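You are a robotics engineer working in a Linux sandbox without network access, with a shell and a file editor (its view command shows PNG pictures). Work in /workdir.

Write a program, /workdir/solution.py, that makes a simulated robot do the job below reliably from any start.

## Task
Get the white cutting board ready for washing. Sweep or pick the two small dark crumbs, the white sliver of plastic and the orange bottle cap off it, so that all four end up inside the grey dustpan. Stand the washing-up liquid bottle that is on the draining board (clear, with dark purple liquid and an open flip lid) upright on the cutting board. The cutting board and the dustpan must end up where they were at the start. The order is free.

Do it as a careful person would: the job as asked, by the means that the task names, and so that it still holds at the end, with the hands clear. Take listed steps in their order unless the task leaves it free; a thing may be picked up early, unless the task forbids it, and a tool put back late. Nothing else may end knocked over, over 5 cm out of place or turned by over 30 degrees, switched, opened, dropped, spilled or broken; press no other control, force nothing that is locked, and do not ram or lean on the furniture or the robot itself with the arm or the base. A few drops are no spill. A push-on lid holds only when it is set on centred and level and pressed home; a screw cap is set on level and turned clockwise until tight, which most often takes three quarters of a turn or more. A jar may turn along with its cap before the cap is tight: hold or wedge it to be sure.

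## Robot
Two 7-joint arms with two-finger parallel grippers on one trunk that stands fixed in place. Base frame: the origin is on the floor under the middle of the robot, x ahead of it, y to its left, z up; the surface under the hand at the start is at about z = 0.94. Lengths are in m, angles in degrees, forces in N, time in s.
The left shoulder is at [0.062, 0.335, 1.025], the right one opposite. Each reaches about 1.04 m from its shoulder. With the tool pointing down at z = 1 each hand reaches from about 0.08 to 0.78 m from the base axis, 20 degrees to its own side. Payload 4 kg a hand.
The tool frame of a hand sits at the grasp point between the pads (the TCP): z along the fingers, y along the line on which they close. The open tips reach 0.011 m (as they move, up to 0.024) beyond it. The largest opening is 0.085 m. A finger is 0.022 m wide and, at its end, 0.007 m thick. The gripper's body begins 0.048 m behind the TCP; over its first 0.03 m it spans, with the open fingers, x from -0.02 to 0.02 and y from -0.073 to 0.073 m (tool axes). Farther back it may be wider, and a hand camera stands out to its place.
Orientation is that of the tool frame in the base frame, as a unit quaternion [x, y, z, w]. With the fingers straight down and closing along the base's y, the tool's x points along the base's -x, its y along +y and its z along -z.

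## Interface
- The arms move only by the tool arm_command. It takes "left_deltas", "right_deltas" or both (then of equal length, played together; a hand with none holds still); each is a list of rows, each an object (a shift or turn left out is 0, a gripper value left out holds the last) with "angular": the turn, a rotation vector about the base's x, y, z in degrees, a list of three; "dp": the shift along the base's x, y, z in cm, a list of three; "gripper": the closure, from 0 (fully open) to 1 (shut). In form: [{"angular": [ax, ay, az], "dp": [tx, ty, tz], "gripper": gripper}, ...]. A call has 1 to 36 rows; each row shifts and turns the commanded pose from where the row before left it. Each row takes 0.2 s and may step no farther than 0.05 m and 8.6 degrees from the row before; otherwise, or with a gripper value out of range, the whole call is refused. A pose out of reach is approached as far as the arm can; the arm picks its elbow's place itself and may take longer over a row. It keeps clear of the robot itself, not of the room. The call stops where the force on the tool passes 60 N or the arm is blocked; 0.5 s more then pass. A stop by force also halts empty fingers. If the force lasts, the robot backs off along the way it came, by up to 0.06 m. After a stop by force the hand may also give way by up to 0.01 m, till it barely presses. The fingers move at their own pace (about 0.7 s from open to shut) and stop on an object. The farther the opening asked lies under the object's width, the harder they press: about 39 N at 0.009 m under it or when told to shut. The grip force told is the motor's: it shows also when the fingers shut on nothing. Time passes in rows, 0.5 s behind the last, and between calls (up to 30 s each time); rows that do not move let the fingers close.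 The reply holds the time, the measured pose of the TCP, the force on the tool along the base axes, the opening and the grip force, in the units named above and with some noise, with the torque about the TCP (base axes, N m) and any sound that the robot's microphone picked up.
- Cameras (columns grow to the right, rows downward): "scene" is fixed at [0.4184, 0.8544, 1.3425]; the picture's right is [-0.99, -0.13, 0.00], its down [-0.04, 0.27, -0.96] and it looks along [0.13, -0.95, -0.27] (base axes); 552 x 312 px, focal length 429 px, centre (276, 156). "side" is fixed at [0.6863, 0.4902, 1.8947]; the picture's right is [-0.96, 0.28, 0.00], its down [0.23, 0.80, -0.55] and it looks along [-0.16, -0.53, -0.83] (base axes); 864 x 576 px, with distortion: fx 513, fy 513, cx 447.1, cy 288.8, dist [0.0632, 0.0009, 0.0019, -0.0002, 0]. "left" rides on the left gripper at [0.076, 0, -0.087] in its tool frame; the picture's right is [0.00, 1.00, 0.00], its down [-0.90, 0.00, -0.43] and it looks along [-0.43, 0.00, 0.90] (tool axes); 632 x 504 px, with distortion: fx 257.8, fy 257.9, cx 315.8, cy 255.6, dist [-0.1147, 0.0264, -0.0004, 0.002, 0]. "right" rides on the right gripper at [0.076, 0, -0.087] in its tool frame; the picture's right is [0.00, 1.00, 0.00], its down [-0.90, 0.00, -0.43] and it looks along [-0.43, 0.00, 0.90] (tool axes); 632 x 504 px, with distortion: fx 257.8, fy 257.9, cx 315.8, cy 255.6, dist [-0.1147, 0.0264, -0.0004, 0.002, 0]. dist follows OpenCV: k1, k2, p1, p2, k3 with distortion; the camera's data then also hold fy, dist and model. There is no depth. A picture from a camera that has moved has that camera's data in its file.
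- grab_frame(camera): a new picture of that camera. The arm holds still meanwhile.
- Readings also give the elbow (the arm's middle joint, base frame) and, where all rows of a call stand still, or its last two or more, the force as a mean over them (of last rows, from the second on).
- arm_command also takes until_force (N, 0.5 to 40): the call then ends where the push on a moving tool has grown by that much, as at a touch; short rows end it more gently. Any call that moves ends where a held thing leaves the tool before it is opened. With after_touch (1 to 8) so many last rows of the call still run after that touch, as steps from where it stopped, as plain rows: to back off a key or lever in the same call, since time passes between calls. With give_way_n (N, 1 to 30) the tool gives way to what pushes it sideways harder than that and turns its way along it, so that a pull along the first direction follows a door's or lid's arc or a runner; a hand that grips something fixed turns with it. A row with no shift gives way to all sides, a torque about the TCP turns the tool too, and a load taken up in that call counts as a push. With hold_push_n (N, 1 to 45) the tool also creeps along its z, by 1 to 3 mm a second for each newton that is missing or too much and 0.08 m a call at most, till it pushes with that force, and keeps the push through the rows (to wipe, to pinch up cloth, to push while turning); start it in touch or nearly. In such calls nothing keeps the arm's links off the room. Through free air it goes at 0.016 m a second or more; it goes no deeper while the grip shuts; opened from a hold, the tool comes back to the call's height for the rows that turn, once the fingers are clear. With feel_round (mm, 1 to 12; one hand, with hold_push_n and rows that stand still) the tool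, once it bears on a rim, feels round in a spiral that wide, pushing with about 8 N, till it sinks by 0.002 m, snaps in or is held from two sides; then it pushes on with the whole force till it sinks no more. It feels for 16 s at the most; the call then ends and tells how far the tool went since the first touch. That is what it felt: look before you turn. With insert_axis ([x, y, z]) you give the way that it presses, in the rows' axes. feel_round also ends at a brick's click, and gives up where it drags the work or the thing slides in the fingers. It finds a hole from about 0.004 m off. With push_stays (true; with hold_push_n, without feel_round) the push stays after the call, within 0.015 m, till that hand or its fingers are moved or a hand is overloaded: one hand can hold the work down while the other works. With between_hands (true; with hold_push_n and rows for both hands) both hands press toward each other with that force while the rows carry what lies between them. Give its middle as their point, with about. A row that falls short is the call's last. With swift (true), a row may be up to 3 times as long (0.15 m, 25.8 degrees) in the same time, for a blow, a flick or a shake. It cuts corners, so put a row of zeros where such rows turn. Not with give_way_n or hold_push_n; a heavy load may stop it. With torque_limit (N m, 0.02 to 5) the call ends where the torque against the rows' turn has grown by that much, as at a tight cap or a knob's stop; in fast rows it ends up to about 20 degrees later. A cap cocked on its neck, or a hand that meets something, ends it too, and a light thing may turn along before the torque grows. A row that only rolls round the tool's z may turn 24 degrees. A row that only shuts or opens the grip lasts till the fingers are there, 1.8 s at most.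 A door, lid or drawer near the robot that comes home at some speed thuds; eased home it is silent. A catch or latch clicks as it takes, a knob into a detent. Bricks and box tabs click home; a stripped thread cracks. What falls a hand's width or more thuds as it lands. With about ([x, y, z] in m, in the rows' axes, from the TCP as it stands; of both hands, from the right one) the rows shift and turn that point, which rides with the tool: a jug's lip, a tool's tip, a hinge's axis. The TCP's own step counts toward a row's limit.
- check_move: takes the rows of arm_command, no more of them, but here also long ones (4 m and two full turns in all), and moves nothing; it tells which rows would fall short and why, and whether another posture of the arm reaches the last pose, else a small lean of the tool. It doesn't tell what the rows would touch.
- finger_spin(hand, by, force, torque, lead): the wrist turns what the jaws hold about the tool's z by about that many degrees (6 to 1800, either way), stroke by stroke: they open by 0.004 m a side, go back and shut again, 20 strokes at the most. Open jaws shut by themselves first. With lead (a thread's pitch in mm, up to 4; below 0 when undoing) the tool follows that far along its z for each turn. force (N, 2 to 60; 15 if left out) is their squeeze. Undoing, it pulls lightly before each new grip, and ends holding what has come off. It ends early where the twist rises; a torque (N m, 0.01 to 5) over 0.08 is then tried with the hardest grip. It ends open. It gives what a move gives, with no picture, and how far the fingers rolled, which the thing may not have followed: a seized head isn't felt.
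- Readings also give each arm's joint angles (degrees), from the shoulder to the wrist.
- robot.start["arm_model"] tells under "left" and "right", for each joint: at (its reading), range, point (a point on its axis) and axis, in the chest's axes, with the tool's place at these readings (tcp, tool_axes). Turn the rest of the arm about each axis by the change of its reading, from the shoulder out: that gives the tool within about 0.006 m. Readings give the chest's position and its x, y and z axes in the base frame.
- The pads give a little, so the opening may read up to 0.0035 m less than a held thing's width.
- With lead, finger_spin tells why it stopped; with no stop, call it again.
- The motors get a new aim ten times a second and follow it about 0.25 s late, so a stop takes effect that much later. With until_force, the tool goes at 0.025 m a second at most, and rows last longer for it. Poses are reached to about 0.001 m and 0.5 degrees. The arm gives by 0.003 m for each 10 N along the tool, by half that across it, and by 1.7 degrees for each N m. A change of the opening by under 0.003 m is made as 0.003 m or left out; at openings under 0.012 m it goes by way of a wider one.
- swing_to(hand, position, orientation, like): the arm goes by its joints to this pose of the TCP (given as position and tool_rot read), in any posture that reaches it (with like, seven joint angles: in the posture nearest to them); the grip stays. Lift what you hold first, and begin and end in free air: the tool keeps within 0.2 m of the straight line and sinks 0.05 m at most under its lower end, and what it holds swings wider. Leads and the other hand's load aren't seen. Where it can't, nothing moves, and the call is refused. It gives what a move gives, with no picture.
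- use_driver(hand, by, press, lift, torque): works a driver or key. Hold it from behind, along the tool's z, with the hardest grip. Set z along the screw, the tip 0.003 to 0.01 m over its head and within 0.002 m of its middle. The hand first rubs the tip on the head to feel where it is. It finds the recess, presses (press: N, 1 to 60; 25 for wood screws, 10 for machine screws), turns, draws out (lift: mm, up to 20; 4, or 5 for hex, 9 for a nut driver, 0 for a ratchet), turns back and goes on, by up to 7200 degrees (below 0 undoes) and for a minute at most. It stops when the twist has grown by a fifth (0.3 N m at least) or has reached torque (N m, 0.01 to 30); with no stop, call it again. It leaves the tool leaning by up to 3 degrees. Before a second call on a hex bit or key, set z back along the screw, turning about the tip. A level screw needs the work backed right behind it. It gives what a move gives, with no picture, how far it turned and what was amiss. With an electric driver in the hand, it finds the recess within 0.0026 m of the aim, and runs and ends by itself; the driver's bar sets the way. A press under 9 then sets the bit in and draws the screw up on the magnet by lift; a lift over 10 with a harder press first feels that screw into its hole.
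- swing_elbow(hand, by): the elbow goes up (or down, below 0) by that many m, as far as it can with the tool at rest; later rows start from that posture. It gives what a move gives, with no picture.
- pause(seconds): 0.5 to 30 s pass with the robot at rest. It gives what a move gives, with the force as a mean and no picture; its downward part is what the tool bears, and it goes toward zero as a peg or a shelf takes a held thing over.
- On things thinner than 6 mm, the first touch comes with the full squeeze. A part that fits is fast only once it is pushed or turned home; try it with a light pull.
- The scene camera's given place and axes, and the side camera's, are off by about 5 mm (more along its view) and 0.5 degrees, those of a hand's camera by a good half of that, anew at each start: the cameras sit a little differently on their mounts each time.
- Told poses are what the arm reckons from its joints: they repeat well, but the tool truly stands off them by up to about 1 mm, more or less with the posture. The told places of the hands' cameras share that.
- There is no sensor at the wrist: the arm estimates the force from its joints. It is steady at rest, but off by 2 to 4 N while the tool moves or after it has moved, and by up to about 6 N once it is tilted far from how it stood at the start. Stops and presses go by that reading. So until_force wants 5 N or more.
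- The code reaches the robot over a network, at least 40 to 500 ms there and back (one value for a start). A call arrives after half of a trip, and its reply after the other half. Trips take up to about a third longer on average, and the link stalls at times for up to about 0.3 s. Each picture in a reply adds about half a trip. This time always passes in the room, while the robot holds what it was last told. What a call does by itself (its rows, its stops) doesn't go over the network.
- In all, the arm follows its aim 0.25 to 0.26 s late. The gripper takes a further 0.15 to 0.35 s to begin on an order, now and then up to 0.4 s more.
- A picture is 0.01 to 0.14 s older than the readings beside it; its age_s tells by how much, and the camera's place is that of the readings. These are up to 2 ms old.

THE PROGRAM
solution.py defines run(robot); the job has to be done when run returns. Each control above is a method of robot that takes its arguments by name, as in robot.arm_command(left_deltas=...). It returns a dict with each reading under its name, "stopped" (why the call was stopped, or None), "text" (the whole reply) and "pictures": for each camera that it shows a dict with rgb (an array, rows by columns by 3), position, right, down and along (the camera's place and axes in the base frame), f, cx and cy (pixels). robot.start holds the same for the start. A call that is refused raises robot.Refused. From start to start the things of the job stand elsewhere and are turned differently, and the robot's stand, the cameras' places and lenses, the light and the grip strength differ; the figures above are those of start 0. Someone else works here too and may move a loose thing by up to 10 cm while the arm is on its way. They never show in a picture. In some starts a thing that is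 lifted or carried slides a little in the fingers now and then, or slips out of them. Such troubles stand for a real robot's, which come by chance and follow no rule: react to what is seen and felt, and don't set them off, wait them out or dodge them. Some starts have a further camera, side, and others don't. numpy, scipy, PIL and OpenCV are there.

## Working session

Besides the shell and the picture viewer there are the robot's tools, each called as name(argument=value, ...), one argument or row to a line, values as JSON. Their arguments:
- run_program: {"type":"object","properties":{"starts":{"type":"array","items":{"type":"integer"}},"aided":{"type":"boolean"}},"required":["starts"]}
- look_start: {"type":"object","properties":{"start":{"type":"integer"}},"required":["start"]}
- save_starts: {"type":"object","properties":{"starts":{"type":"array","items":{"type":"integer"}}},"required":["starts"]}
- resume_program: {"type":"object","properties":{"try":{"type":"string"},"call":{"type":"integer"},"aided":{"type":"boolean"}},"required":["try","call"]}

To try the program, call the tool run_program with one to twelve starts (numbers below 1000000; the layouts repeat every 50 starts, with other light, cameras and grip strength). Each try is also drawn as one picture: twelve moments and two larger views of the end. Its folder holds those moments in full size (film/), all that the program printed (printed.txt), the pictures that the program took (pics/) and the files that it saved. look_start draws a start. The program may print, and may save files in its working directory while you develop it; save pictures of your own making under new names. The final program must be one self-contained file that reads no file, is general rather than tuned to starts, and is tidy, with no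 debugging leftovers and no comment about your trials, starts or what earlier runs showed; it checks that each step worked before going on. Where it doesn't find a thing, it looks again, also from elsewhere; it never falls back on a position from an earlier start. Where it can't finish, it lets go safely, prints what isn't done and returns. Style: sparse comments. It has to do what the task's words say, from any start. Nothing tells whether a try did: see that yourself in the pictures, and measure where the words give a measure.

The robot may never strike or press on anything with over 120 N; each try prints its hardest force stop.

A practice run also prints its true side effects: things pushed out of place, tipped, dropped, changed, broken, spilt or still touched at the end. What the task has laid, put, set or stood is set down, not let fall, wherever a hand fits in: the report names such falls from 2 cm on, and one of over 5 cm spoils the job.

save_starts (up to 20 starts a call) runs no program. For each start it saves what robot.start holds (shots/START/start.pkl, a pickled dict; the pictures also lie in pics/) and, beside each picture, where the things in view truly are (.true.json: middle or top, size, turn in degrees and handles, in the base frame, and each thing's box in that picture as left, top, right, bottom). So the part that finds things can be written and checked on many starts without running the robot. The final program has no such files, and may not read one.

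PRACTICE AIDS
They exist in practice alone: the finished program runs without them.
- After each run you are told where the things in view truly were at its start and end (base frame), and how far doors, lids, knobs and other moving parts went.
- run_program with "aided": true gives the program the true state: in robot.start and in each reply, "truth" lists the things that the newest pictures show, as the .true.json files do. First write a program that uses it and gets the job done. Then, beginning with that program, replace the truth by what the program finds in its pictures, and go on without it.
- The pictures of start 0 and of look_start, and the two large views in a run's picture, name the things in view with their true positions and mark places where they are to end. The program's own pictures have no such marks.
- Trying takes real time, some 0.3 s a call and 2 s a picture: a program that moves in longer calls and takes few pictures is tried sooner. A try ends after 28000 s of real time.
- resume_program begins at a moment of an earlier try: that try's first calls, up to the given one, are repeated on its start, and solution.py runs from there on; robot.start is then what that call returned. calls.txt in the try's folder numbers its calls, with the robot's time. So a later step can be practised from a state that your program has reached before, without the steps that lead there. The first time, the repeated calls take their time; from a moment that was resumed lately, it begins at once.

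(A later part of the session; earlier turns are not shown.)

run_program(
  starts=[40,41,42,43,44,45,46,47,48,49],
  aided=false,
)

```text
start 40: the program ran to its end; ended at 233 s after 144 calls; force stops 0; side effects: none; picture: runs/030_start40/film.png
truly, at the start (base frame, m): crumb middle [0.432, 0.09, 0.954], turned -90.0 degrees; dustpan middle [0.564, -0.375, 0.972], turned 18.0 degrees; crumb middle [0.411, 0.03, 0.954], turned -90.0 degrees; plastic scrap middle [0.419, -0.05, 0.955], turned -90.0 degrees; plant feed bottle cap middle [0.51, 0.06, 0.963], turned -90.0 degrees; washing-up liquid bottle middle [0.768, 0.293, 1.041], turned 72.0 degrees; plastic board middle [0.45, 0.03, 0.945], turned -90.0 degrees; sponge middle [0.66, 0.03, 0.956]; washing-up liquid bottle cap middle [0.768, 0.293, 1.143], turned 72.0 degrees
truly, at the end (base frame, m): crumb middle [0.602, -0.362, 0.947], turned -90.0 degrees; dustpan middle [0.564, -0.375, 0.972], turned 18.0 degrees; plastic scrap middle [0.608, -0.415, 0.948], turned -90.0 degrees; plant feed bottle cap middle [0.576, -0.319, 0.956], turned -91.0 degrees; washing-up liquid bottle middle [0.449, 0.048, 1.052], turned 13.0 degrees; plastic board middle [0.45, 0.03, 0.945], turned -90.0 degrees; washing-up liquid bottle cap middle [0.449, 0.048, 1.154], turned 13.0 degrees; washing-up liquid bottle flip lid middle [0.455, 0.02, 1.157], turned to 176.2 degrees (shut 0.0, open 185.0); sponge middle [0.66, 0.03, 0.956]; kitchen light switch middle [0.835, 0.041, 1.281], turned to 5.0 degrees (shut -5.0, open 5.0); tap lever middle [0.699, 0.514, 1.25], turned to -0.0 degrees (shut 0.0, open 26.0)
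truly, parts that move: tap lever turns from 0 (shut) to 26 (open) degrees: -0 at the start, -0 to -0 on the way, -0 at the end; tap spout turns from -75 (shut) to 75 (open) degrees: -27.8 at the start, -27.8 to -27.8 on the way, -27.8 at the end; kitchen light switch turns from -5 (shut) to 5 (open) degrees: 5 at the start, 5 to 5 on the way, 5 at the end; washing-up liquid bottle flip lid turns from 0 (shut) to 185 (open) degrees: 176 at the start, 176 to 176.2 on the way, 176.2 at the end; tap temperature swivel turns from -45 (shut) to 45 (open) degrees: 0 at the start, 0 to 0 on the way, 0 at the end

start 41: the program ran to its end; ended at 219 s after 142 calls; force stops 0; side effects: none; picture: runs/030_start41/film.png
truly, at the start (base frame, m): crumb middle [0.532, 0.04, 0.954], turned -90.0 degrees; dustpan middle [0.591, -0.405, 0.972], turned 83.0 degrees; crumb middle [0.511, -0.02, 0.954], turned -90.0 degrees; plastic scrap middle [0.519, -0.1, 0.955], turned -90.0 degrees; plant feed bottle cap middle [0.61, 0.01, 0.963], turned -90.0 degrees; washing-up liquid bottle middle [0.811, 0.26, 1.041], turned -25.0 degrees; plastic board middle [0.55, -0.02, 0.945], turned -90.0 degrees
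truly, at the end (base frame, m): crumb middle [0.598, -0.365, 0.947], turned -90.0 degrees; dustpan middle [0.591, -0.405, 0.972], turned 83.0 degrees; crumb middle [0.579, -0.334, 0.947], turned -102.0 degrees; plastic scrap middle [0.647, -0.383, 0.948], turned -90.0 degrees; plant feed bottle cap middle [0.544, -0.37, 0.956], turned -90.0 degrees; washing-up liquid bottle middle [0.553, -0.001, 1.052], turned -69.0 degrees; plastic board middle [0.55, -0.02, 0.945], turned -90.0 degrees; washing-up liquid bottle flip lid middle [0.526, -0.012, 1.157], turned to 176.2 degrees (shut 0.0, open 185.0); washing-up liquid bottle cap middle [0.553, -0.001, 1.154], turned -69.0 degrees; sponge middle [0.76, -0.02, 0.956]; kitchen light switch middle [0.935, -0.009, 1.281], turned to 5.0 degrees (shut -5.0, open 5.0)
truly, parts that move: washing-up liquid bottle flip lid turns from 0 (shut) to 185 (open) degrees: 176 at the start, 176 to 176.2 on the way, 176.2 at the end; kitchen light switch turns from -5 (shut) to 5 (open) degrees: 5 at the start, 5 to 5 on the way, 5 at the end; tap lever turns from 0 (shut) to 26 (open) degrees: -0 at the start, -0 to -0 on the way, -0 at the end; tap temperature swivel turns from -45 (shut) to 45 (open) degrees: 0 at the start, 0 to 0 on the way, 0 at the end; tap spout turns from -75 (shut) to 75 (open) degrees: -27.8 at the start, -27.8 to -27.8 on the way, -27.8 at the end

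start 42: the program ran to its end; ended at 222 s after 128 calls; force stops 0; side effects: none; picture: runs/030_start42/film.png
truly, at the start (base frame, m): crumb middle [0.482, 0.09, 0.954], turned -90.0 degrees; dustpan middle [0.609, -0.316, 0.972], turned -5.0 degrees; crumb middle [0.461, 0.03, 0.954], turned -90.0 degrees; plastic scrap middle [0.469, -0.05, 0.955], turned -90.0 degrees; plant feed bottle cap middle [0.56, 0.06, 0.963], turned -90.0 degrees; washing-up liquid bottle middle [0.675, 0.22, 1.041], turned -165.0 degrees; plastic board middle [0.5, 0.03, 0.945], turned -90.0 degrees; washing-up liquid bottle flip lid middle [0.668, 0.248, 1.146], turned to 176.0 degrees (shut 0.0, open 185.0); washing-up liquid bottle cap middle [0.675, 0.22, 1.143], turned -165.0 degrees
truly, at the end (base frame, m): crumb middle [0.671, -0.311, 0.947], turned 167.0 degrees; dustpan middle [0.609, -0.316, 0.972], turned -5.0 degrees; plastic scrap middle [0.637, -0.37, 0.948], turned -91.0 degrees; plant feed bottle cap middle [0.644, -0.271, 0.956], turned -90.0 degrees; washing-up liquid bottle middle [0.504, 0.046, 1.052], turned 162.0 degrees; plastic board middle [0.5, 0.03, 0.945], turned -90.0 degrees; washing-up liquid bottle flip lid middle [0.513, 0.074, 1.157], turned to 176.2 degrees (shut 0.0, open 185.0); washing-up liquid bottle cap middle [0.504, 0.046, 1.154], turned 162.0 degrees; sponge middle [0.71, 0.03, 0.956]; kitchen light switch middle [0.885, 0.041, 1.281], turned to 5.0 degrees (shut -5.0, open 5.0); tap lever middle [0.749, 0.514, 1.25], turned to -0.0 degrees (shut 0.0, open 26.0)
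truly, parts that move: washing-up liquid bottle flip lid turns from 0 (shut) to 185 (open) degrees: 176 at the start, 176 to 176.2 on the way, 176.2 at the end; kitchen light switch turns from -5 (shut) to 5 (open) degrees: 5 at the start, 5 to 5 on the way, 5 at the end; tap lever turns from 0 (shut) to 26 (open) degrees: -0 at the start, -0 to -0 on the way, -0 at the end; tap temperature swivel turns from -45 (shut) to 45 (open) degrees: 0 at the start, 0 to 0 on the way, 0 at the end; tap spout turns from -75 (shut) to 75 (open) degrees: -27.8 at the start, -27.8 to -27.8 on the way, -27.8 at the end

start 43: the program ran to its end; ended at 200 s after 132 calls; force stops 0; side effects: none; picture: runs/030_start43/film.png
truly, at the start (base frame, m): crumb middle [0.532, 0.04, 0.954], turned -90.0 degrees; dustpan middle [0.714, -0.421, 0.972], turned 23.0 degrees; crumb middle [0.511, -0.02, 0.954], turned -90.0 degrees; plastic scrap middle [0.519, -0.1, 0.955], turned -90.0 degrees; plant feed bottle cap middle [0.61, 0.01, 0.963], turned -90.0 degrees; washing-up liquid bottle middle [0.692, 0.198, 1.041], turned -68.0 degrees; plastic board middle [0.55, -0.02, 0.945], turned -90.0 degrees; washing-up liquid bottle flip lid middle [0.665, 0.187, 1.146], turned to 176.0 degrees (shut 0.0, open 185.0); washing-up liquid bottle cap middle [0.692, 0.198, 1.143], turned -68.0 degrees
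truly, at the end (base frame, m): crumb middle [0.749, -0.405, 0.947], turned -85.0 degrees; dustpan middle [0.714, -0.421, 0.972], turned 23.0 degrees; plastic scrap middle [0.761, -0.459, 0.948], turned -90.0 degrees; plant feed bottle cap middle [0.718, -0.363, 0.956], turned -90.0 degrees; washing-up liquid bottle middle [0.548, -0.001, 1.052], turned -93.0 degrees; plastic board middle [0.55, -0.02, 0.945], turned -90.0 degrees; washing-up liquid bottle flip lid middle [0.52, 0.0, 1.157], turned to 176.1 degrees (shut 0.0, open 185.0); washing-up liquid bottle cap middle [0.548, -0.001, 1.154], turned -93.0 degrees; sponge middle [0.76, -0.02, 0.956]; kitchen light switch middle [0.935, -0.009, 1.281], turned to 5.0 degrees (shut -5.0, open 5.0)
truly, parts that move: washing-up liquid bottle flip lid turns from 0 (shut) to 185 (open) degrees: 176 at the start, 176 to 176.1 on the way, 176.1 at the end; kitchen light switch turns from -5 (shut) to 5 (open) degrees: 5 at the start, 5 to 5 on the way, 5 at the end; tap lever turns from 0 (shut) to 26 (open) degrees: -0 at the start, -0 to -0 on the way, -0 at the end; tap temperature swivel turns from -45 (shut) to 45 (open) degrees: 0 at the start, 0 to 0 on the way, 0 at the end; tap spout turns from -75 (shut) to 75 (open) degrees: -27.8 at the start, -27.8 to -27.8 on the way, -27.8 at the end

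start 44: the program ran to its end; ended at 214 s after 136 calls; force stops 0; side effects: none; picture: runs/030_start44/film.png
truly, at the start (base frame, m): crumb middle [0.483, 0.14, 0.954], turned -90.0 degrees; dustpan middle [0.523, -0.289, 0.972], turned -2.0 degrees; crumb middle [0.461, 0.08, 0.954], turned -90.0 degrees; plastic scrap middle [0.47, 0.0, 0.955], turned -90.0 degrees; plant feed bottle cap middle [0.56, 0.11, 0.963], turned -90.0 degrees; washing-up liquid bottle middle [0.578, 0.354, 1.041], turned 90.0 degrees; plastic board middle [0.5, 0.08, 0.945], turned -90.0 degrees; washing-up liquid bottle cap middle [0.578, 0.354, 1.143], turned 90.0 degrees; washing-up liquid bottle flip lid middle [0.607, 0.354, 1.146], turned to 176.0 degrees (shut 0.0, open 185.0)
truly, at the end (base frame, m): crumb middle [0.563, -0.289, 0.947], turned -89.0 degrees; dustpan middle [0.523, -0.289, 0.972], turned -2.0 degrees; crumb middle [0.594, -0.272, 0.947], turned -91.0 degrees; plastic scrap middle [0.551, -0.341, 0.948], turned -91.0 degrees; plant feed bottle cap middle [0.554, -0.24, 0.956], turned -91.0 degrees; washing-up liquid bottle middle [0.502, 0.103, 1.052], turned 97.0 degrees; plastic board middle [0.5, 0.08, 0.945], turned -90.0 degrees; washing-up liquid bottle cap middle [0.502, 0.103, 1.154], turned 97.0 degrees; washing-up liquid bottle flip lid middle [0.53, 0.107, 1.157], turned to 176.2 degrees (shut 0.0, open 185.0); sponge middle [0.71, 0.08, 0.956]; kitchen light switch middle [0.885, 0.091, 1.281], turned to 5.0 degrees (shut -5.0, open 5.0)
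truly, parts that move: washing-up liquid bottle flip lid turns from 0 (shut) to 185 (open) degrees: 176 at the start, 176 to 176.2 on the way, 176.2 at the end; kitchen light switch turns from -5 (shut) to 5 (open) degrees: 5 at the start, 5 to 5 on the way, 5 at the end; tap lever turns from 0 (shut) to 26 (open) degrees: -0 at the start, -0 to -0 on the way, -0 at the end; tap spout turns from -75 (shut) to 75 (open) degrees: -27.8 at the start, -27.8 to -27.8 on the way, -27.8 at the end; tap temperature swivel turns from -45 (shut) to 45 (open) degrees: 0 at the start, 0 to 0 on the way, 0 at the end

start 45: the program ran to its end; ended at 247 s after 143 calls; force stops 0; side effects: none; picture: runs/030_start45/film.png
truly, at the start (base frame, m): crumb middle [0.483, 0.14, 0.954], turned -90.0 degrees; dustpan middle [0.573, -0.274, 0.972], turned 81.0 degrees; crumb middle [0.461, 0.08, 0.954], turned -90.0 degrees; plastic scrap middle [0.47, 0.0, 0.955], turned -90.0 degrees; plant feed bottle cap middle [0.56, 0.11, 0.963], turned -90.0 degrees; washing-up liquid bottle middle [0.8, 0.347, 1.041], turned -120.0 degrees; plastic board middle [0.5, 0.08, 0.945], turned -90.0 degrees; washing-up liquid bottle flip lid middle [0.775, 0.361, 1.146], turned to 176.0 degrees (shut 0.0, open 185.0); washing-up liquid bottle cap middle [0.8, 0.347, 1.143], turned -120.0 degrees
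truly, at the end (base frame, m): crumb middle [0.579, -0.234, 0.947], turned -91.0 degrees; dustpan middle [0.573, -0.274, 0.972], turned 81.0 degrees; crumb middle [0.602, -0.21, 0.947], turned -89.0 degrees; plastic scrap middle [0.628, -0.257, 0.948], turned -90.0 degrees; plant feed bottle cap middle [0.529, -0.237, 0.956], turned -91.0 degrees; washing-up liquid bottle middle [0.5, 0.098, 1.052], turned -177.0 degrees; plastic board middle [0.5, 0.08, 0.945], turned -90.0 degrees; washing-up liquid bottle flip lid middle [0.499, 0.126, 1.157], turned to 176.3 degrees (shut 0.0, open 185.0); washing-up liquid bottle cap middle [0.5, 0.098, 1.154], turned -177.0 degrees; sponge middle [0.71, 0.08, 0.956]; kitchen light switch middle [0.885, 0.091, 1.281], turned to 5.0 degrees (shut -5.0, open 5.0)
truly, parts that move: washing-up liquid bottle flip lid turns from 0 (shut) to 185 (open) degrees: 176 at the start, 176 to 176.3 on the way, 176.3 at the end; kitchen light switch turns from -5 (shut) to 5 (open) degrees: 5 at the start, 5 to 5 on the way, 5 at the end; tap lever turns from 0 (shut) to 26 (open) degrees: -0 at the start, -0 to -0 on the way, -0 at the end; tap temperature swivel turns from -45 (shut) to 45 (open) degrees: 0 at the start, 0 to 0 on the way, 0 at the end; tap spout turns from -75 (shut) to 75 (open) degrees: -27.8 at the start, -27.8 to -27.8 on the way, -27.8 at the end

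start 46: the program ran to its end; ended at 225 s after 139 calls; force stops 0; side effects: none; picture: runs/030_start46/film.png
truly, at the start (base frame, m): crumb middle [0.432, 0.09, 0.954], turned -90.0 degrees; dustpan middle [0.606, -0.357, 0.972], turned 29.0 degrees; crumb middle [0.411, 0.03, 0.954], turned -90.0 degrees; plastic scrap middle [0.419, -0.05, 0.955], turned -90.0 degrees; plant feed bottle cap middle [0.51, 0.06, 0.963], turned -90.0 degrees; washing-up liquid bottle middle [0.756, 0.135, 1.041], turned -109.0 degrees; plastic board middle [0.45, 0.03, 0.945], turned -90.0 degrees; washing-up liquid bottle flip lid middle [0.729, 0.144, 1.146], turned to 176.0 degrees (shut 0.0, open 185.0); sponge middle [0.66, 0.03, 0.956]; washing-up liquid bottle cap middle [0.756, 0.135, 1.143], turned -109.0 degrees
truly, at the end (base frame, m): crumb middle [0.651, -0.334, 0.947], turned -90.0 degrees; dustpan middle [0.606, -0.357, 0.972], turned 29.0 degrees; plastic scrap middle [0.657, -0.388, 0.948], turned -91.0 degrees; plant feed bottle cap middle [0.608, -0.301, 0.956], turned -91.0 degrees; washing-up liquid bottle middle [0.451, 0.046, 1.052], turned -158.0 degrees; plastic board middle [0.451, 0.03, 0.945], turned -90.0 degrees; washing-up liquid bottle flip lid middle [0.44, 0.073, 1.157], turned to 176.2 degrees (shut 0.0, open 185.0); washing-up liquid bottle cap middle [0.451, 0.046, 1.154], turned -158.0 degrees; sponge middle [0.66, 0.03, 0.956]; kitchen light switch middle [0.835, 0.041, 1.281], turned to 5.0 degrees (shut -5.0, open 5.0); tap lever middle [0.699, 0.514, 1.25], turned to -0.0 degrees (shut 0.0, open 26.0)
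truly, parts that move: washing-up liquid bottle flip lid turns from 0 (shut) to 185 (open) degrees: 176 at the start, 176 to 176.2 on the way, 176.2 at the end; tap lever turns from 0 (shut) to 26 (open) degrees: -0 at the start, -0 to -0 on the way, -0 at the end; tap spout turns from -75 (shut) to 75 (open) degrees: -27.8 at the start, -27.8 to -27.8 on the way, -27.8 at the end; kitchen light switch turns from -5 (shut) to 5 (open) degrees: 5 at the start, 5 to 5 on the way, 5 at the end; tap temperature swivel turns from -45 (shut) to 45 (open) degrees: 0 at the start, 0 to 0 on the way, 0 at the end

start 47: the program ran to its end; ended at 241 s after 162 calls; force stops 0; side effects: none; picture: runs/030_start47/film.png
truly, at the start (base frame, m): crumb middle [0.482, 0.04, 0.954], turned -90.0 degrees; dustpan middle [0.605, -0.452, 0.972], turned 3.0 degrees; crumb middle [0.461, -0.02, 0.954], turned -90.0 degrees; plastic scrap middle [0.469, -0.1, 0.955], turned -90.0 degrees; plant feed bottle cap middle [0.56, 0.01, 0.963], turned -90.0 degrees; washing-up liquid bottle middle [0.374, 0.27, 1.041], turned 136.0 degrees; plastic board middle [0.5, -0.02, 0.945], turned -90.0 degrees; washing-up liquid bottle cap middle [0.374, 0.27, 1.143], turned 136.0 degrees; washing-up liquid bottle flip lid middle [0.394, 0.291, 1.146], turned to 176.0 degrees (shut 0.0, open 185.0); sponge middle [0.71, -0.02, 0.956]
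truly, at the end (base frame, m): crumb middle [0.645, -0.451, 0.947], turned -88.0 degrees; dustpan middle [0.605, -0.452, 0.972], turned 3.0 degrees; plastic scrap middle [0.634, -0.509, 0.948], turned -86.0 degrees; plant feed bottle cap middle [0.63, -0.401, 0.956], turned -98.0 degrees; washing-up liquid bottle middle [0.499, 0.001, 1.052], turned 97.0 degrees; plastic board middle [0.5, -0.02, 0.945], turned -90.0 degrees; washing-up liquid bottle cap middle [0.499, 0.001, 1.154], turned 97.0 degrees; washing-up liquid bottle flip lid middle [0.528, 0.005, 1.156], turned to 176.9 degrees (shut 0.0, open 185.0); sponge middle [0.71, -0.02, 0.956]; kitchen light switch middle [0.885, -0.009, 1.281], turned to 5.0 degrees (shut -5.0, open 5.0)
truly, parts that move: washing-up liquid bottle flip lid turns from 0 (shut) to 185 (open) degrees: 176 at the start, 176 to 176.9 on the way, 176.9 at the end; kitchen light switch turns from -5 (shut) to 5 (open) degrees: 5 at the start, 5 to 5 on the way, 5 at the end; tap spout turns from -75 (shut) to 75 (open) degrees: -27.8 at the start, -27.8 to -27.8 on the way, -27.8 at the end

start 48: the program ran to its end; ended at 262 s after 165 calls; force stops 0; side effects: none; picture: runs/030_start48/film.png
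truly, at the start (base frame, m): crumb middle [0.532, 0.09, 0.954], turned -90.0 degrees; dustpan middle [0.581, -0.33, 0.972], turned -14.0 degrees; crumb middle [0.511, 0.03, 0.954], turned -90.0 degrees; plastic scrap middle [0.519, -0.05, 0.955], turned -90.0 degrees; plant feed bottle cap middle [0.61, 0.06, 0.963], turned -90.0 degrees; washing-up liquid bottle middle [0.739, 0.311, 1.041], turned -171.0 degrees; plastic board middle [0.55, 0.03, 0.945], turned -90.0 degrees; washing-up liquid bottle cap middle [0.739, 0.311, 1.143], turned -171.0 degrees; washing-up liquid bottle flip lid middle [0.735, 0.339, 1.146], turned to 176.0 degrees (shut 0.0, open 185.0)
truly, at the end (base frame, m): crumb middle [0.62, -0.339, 0.947], turned -88.0 degrees; dustpan middle [0.581, -0.33, 0.972], turned -14.0 degrees; plastic scrap middle [0.597, -0.388, 0.948], turned -90.0 degrees; plant feed bottle cap middle [0.621, -0.288, 0.956], turned -93.0 degrees; washing-up liquid bottle middle [0.551, 0.047, 1.052], turned 132.0 degrees; plastic board middle [0.551, 0.03, 0.945], turned -90.0 degrees; washing-up liquid bottle flip lid middle [0.573, 0.066, 1.157], turned to 176.7 degrees (shut 0.0, open 185.0); washing-up liquid bottle cap middle [0.551, 0.047, 1.154], turned 132.0 degrees; sponge middle [0.76, 0.03, 0.956]; kitchen light switch middle [0.935, 0.041, 1.281], turned to 5.0 degrees (shut -5.0, open 5.0)
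truly, parts that move: washing-up liquid bottle flip lid turns from 0 (shut) to 185 (open) degrees: 176 at the start, 176 to 176.7 on the way, 176.7 at the end; kitchen light switch turns from -5 (shut) to 5 (open) degrees: 5 at the start, 5 to 5 on the way, 5 at the end; tap lever turns from 0 (shut) to 26 (open) degrees: -0 at the start, -0 to -0 on the way, -0 at the end; tap temperature swivel turns from -45 (shut) to 45 (open) degrees: 0 at the start, 0 to 0 on the way, 0 at the end; tap spout turns from -75 (shut) to 75 (open) degrees: -27.8 at the start, -27.8 to -27.8 on the way, -27.8 at the end

start 49: the program ran to its end; ended at 222 s after 144 calls; force stops 0; side effects: none; picture: runs/030_start49/film.png
truly, at the start (base frame, m): crumb middle [0.482, 0.04, 0.954], turned -90.0 degrees; dustpan middle [0.571, -0.397, 0.972], turned 3.0 degrees; crumb middle [0.461, -0.02, 0.954], turned -90.0 degrees; plastic scrap middle [0.469, -0.1, 0.955], turned -90.0 degrees; plant feed bottle cap middle [0.56, 0.01, 0.963], turned -90.0 degrees; washing-up liquid bottle middle [0.838, 0.246, 1.041], turned 45.0 degrees; plastic board middle [0.5, -0.02, 0.945], turned -90.0 degrees; sponge middle [0.71, -0.02, 0.956]
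truly, at the end (base frame, m): crumb middle [0.613, -0.393, 0.947], turned -89.0 degrees; dustpan middle [0.571, -0.397, 0.972], turned 3.0 degrees; crumb middle [0.642, -0.403, 0.947], turned -96.0 degrees; plastic scrap middle [0.603, -0.45, 0.948], turned -90.0 degrees; plant feed bottle cap middle [0.598, -0.344, 0.956], turned -90.0 degrees; washing-up liquid bottle middle [0.497, -0.007, 1.052], turned -10.0 degrees; plastic board middle [0.5, -0.02, 0.945], turned -90.0 degrees; washing-up liquid bottle cap middle [0.497, -0.007, 1.154], turned -10.0 degrees; washing-up liquid bottle flip lid middle [0.492, -0.035, 1.157], turned to 176.2 degrees (shut 0.0, open 185.0); sponge middle [0.71, -0.02, 0.956]; kitchen light switch middle [0.885, -0.009, 1.281], turned to 5.0 degrees (shut -5.0, open 5.0)
truly, parts that move: kitchen light switch turns from -5 (shut) to 5 (open) degrees: 5 at the start, 5 to 5 on the way, 5 at the end; washing-up liquid bottle flip lid turns from 0 (shut) to 185 (open) degrees: 176 at the start, 176 to 176.2 on the way, 176.2 at the end; tap lever turns from 0 (shut) to 26 (open) degrees: -0 at the start, -0 to -0 on the way, -0 at the end; tap spout turns from -75 (shut) to 75 (open) degrees: -27.8 at the start, -27.8 to -27.8 on the way, -27.8 at the end; tap temperature swivel turns from -45 (shut) to 45 (open) degrees: 0 at the start, 0 to 0 on the way, 0 at the end
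```

```bash
cd /workdir && python dev/ends.py 030; for d in runs/030_*; do echo "$d: $(cat $d/printed.txt)"; done; cat dev/ends.py
```

```text
runs/030_start40: 
runs/030_start41: 
runs/030_start42: 
runs/030_start43: 
runs/030_start44: 
runs/030_start45: 
runs/030_start46: 
runs/030_start47: 
runs/030_start48: 
runs/030_start49: 
import sys,glob,json,numpy as np,cv2
tiles=[]
for r in sorted(glob.glob('runs/%s_*'%sys.argv[1])):
    best=None
    for j in sorted(glob.glob(r+'/pics/*_right.json')):
        d=json.load(open(j))
        if d['position'][1]<-0.15 and 1.16<d['position'][2]<1.26 and d['along'][2]<-0.7: best=j
    im=cv2.imread(best[:-5]+'.png')[20:340,116:516]
    im=cv2.resize(im,(480,384),interpolation=cv2.INTER_CUBIC)
    cv2.putText(im,r[9:]+' '+best.split('/')[-1][:3],(5,20),0,0.7,(0,0,255),2); tiles.append(im)
while len(tiles)%4: tiles.append(tiles[0]*0)
cv2.imwrite('pics/ends_%s.png'%sys.argv[1],np.vstack([np.hstack(tiles[i:i+4]) for i in range(0,len(tiles),4)]))
```

View /workdir/pics/ends_030.png

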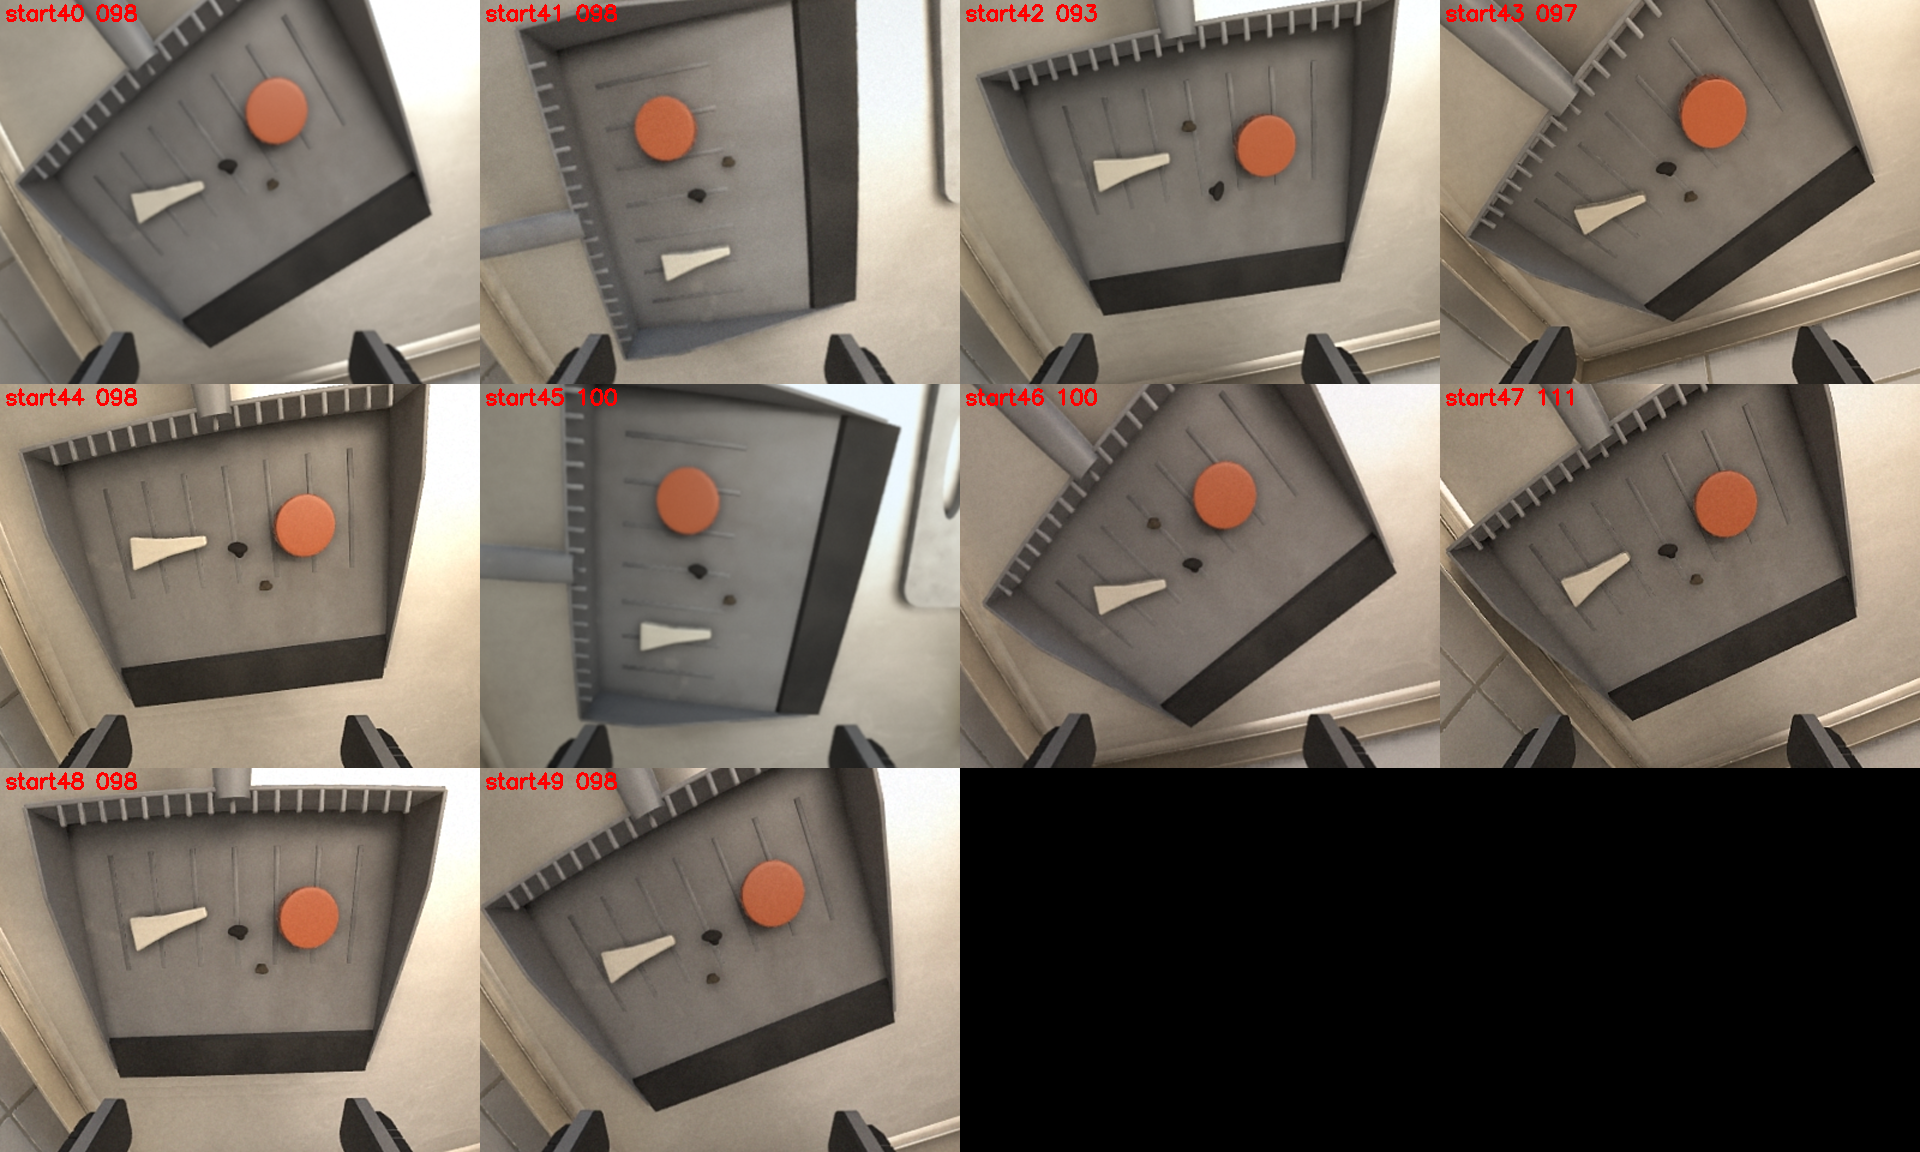

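```bash
cd /workdir && cat dev/strip.py; sed -n 1,200p runs/030_start42/calls.txt | cut -c1-150
```

```text
import sys,glob,json,numpy as np,cv2
r=sys.argv[1]; lo,hi=int(sys.argv[2]),int(sys.argv[3]); tiles=[]
for j in sorted(glob.glob(r+'/pics/*_right.png')+glob.glob(r+'/pics/*_left.png')):
    n=int(j.split('/')[-1][:3])
    if lo<=n<=hi:
        im=cv2.resize(cv2.imread(j)[0:400,66:566],(400,320),interpolation=cv2.INTER_AREA)
        cv2.putText(im,str(n),(5,20),0,0.7,(0,0,255),2); tiles.append(im)
while len(tiles)%4: tiles.append(tiles[0]*0)
cv2.imwrite('pics/strip.png',np.vstack([np.hstack(tiles[i:i+4]) for i in range(0,len(tiles),4)]))
1 1.4 s arm_command
2 3.2 s arm_command
3 3.5 s grab_frame
4 6.5 s arm_command
5 8.7 s arm_command
6 9.0 s grab_frame
7 12.4 s arm_command
8 12.7 s grab_frame
9 15.0 s arm_command
10 15.2 s grab_frame
11 18.9 s arm_command
12 19.2 s grab_frame
13 21.7 s arm_command
14 22.0 s grab_frame
15 23.5 s arm_command
16 26.9 s arm_command
17 29.0 s arm_command
18 30.2 s arm_command
19 35.6 s arm_command
20 35.9 s grab_frame
21 37.0 s arm_command
22 40.9 s arm_command
23 41.9 s arm_command
24 43.3 s arm_command
25 44.6 s arm_command
26 46.5 s arm_command
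27 46.8 s grab_frame
28 51.0 s arm_command
29 51.3 s grab_frame
30 56.4 s arm_command
31 56.7 s grab_frame
32 58.3 s arm_command
33 62.8 s arm_command
34 64.8 s arm_command
35 66.1 s arm_command
36 72.9 s arm_command
37 73.2 s grab_frame
38 74.4 s arm_command
39 77.4 s arm_command
40 78.3 s arm_command
41 79.7 s arm_command
42 81.0 s arm_command
43 84.7 s arm_command
44 84.9 s grab_frame
45 88.4 s arm_command
46 88.6 s grab_frame
47 91.6 s arm_command
48 91.9 s grab_frame
49 93.5 s arm_command
50 98.1 s arm_command
51 100.1 s arm_command
52 101.3 s arm_command
53 108.1 s arm_command
54 109.5 s arm_command
55 110.6 s arm_command
56 112.8 s arm_command
57 113.1 s grab_frame
58 116.8 s arm_command
59 117.0 s grab_frame
60 119.9 s arm_command
61 120.2 s grab_frame
62 121.8 s arm_command
63 126.1 s arm_command
64 128.2 s arm_command
65 129.5 s arm_command
66 135.7 s arm_command
67 136.0 s grab_frame
68 137.3 s arm_command
69 140.4 s arm_command
70 141.9 s arm_command
71 143.3 s arm_command
72 144.7 s arm_command
73 146.6 s arm_command
74 146.9 s grab_frame
75 150.3 s arm_command
76 150.6 s grab_frame
77 154.1 s arm_command
78 155.3 s arm_command
79 156.3 s arm_command
80 158.9 s arm_command
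81 159.1 s grab_frame
82 161.0 s arm_command
83 171.0 s swing_to
84 175.4 s swing_to
85 176.3 s arm_command
86 178.0 s arm_command
87 178.2 s grab_frame
88 180.9 s arm_command
89 181.2 s grab_frame
90 182.7 s arm_command
91 183.0 s grab_frame
92 185.4 s arm_command
93 187.4 s arm_command
94 188.6 s arm_command
95 188.9 s grab_frame
96 190.4 s arm_command
97 190.7 s grab_frame
98 192.5 s arm_command
99 192.8 s grab_frame
100 194.0 s arm_command
101 194.3 s grab_frame
102 195.4 s arm_command
103 195.7 s grab_frame
104 196.8 s arm_command
105 197.1 s grab_frame
106 198.2 s arm_command
107 198.5 s grab_frame
108 199.7 s arm_command
109 200.0 s grab_frame
110 201.1 s arm_command
111 201.4 s grab_frame
112 202.5 s arm_command
113 202.8 s grab_frame
114 203.9 s arm_command
115 204.2 s grab_frame
116 205.7 s arm_command
117 206.0 s grab_frame
118 207.6 s arm_command
119 207.8 s grab_frame
120 209.4 s arm_command
121 209.7 s grab_frame
122 211.2 s arm_command
123 211.5 s grab_frame
124 214.6 s arm_command
125 216.0 s arm_command
126 218.1 s arm_command
127 218.4 s grab_frame
128 221.6 s arm_command
```

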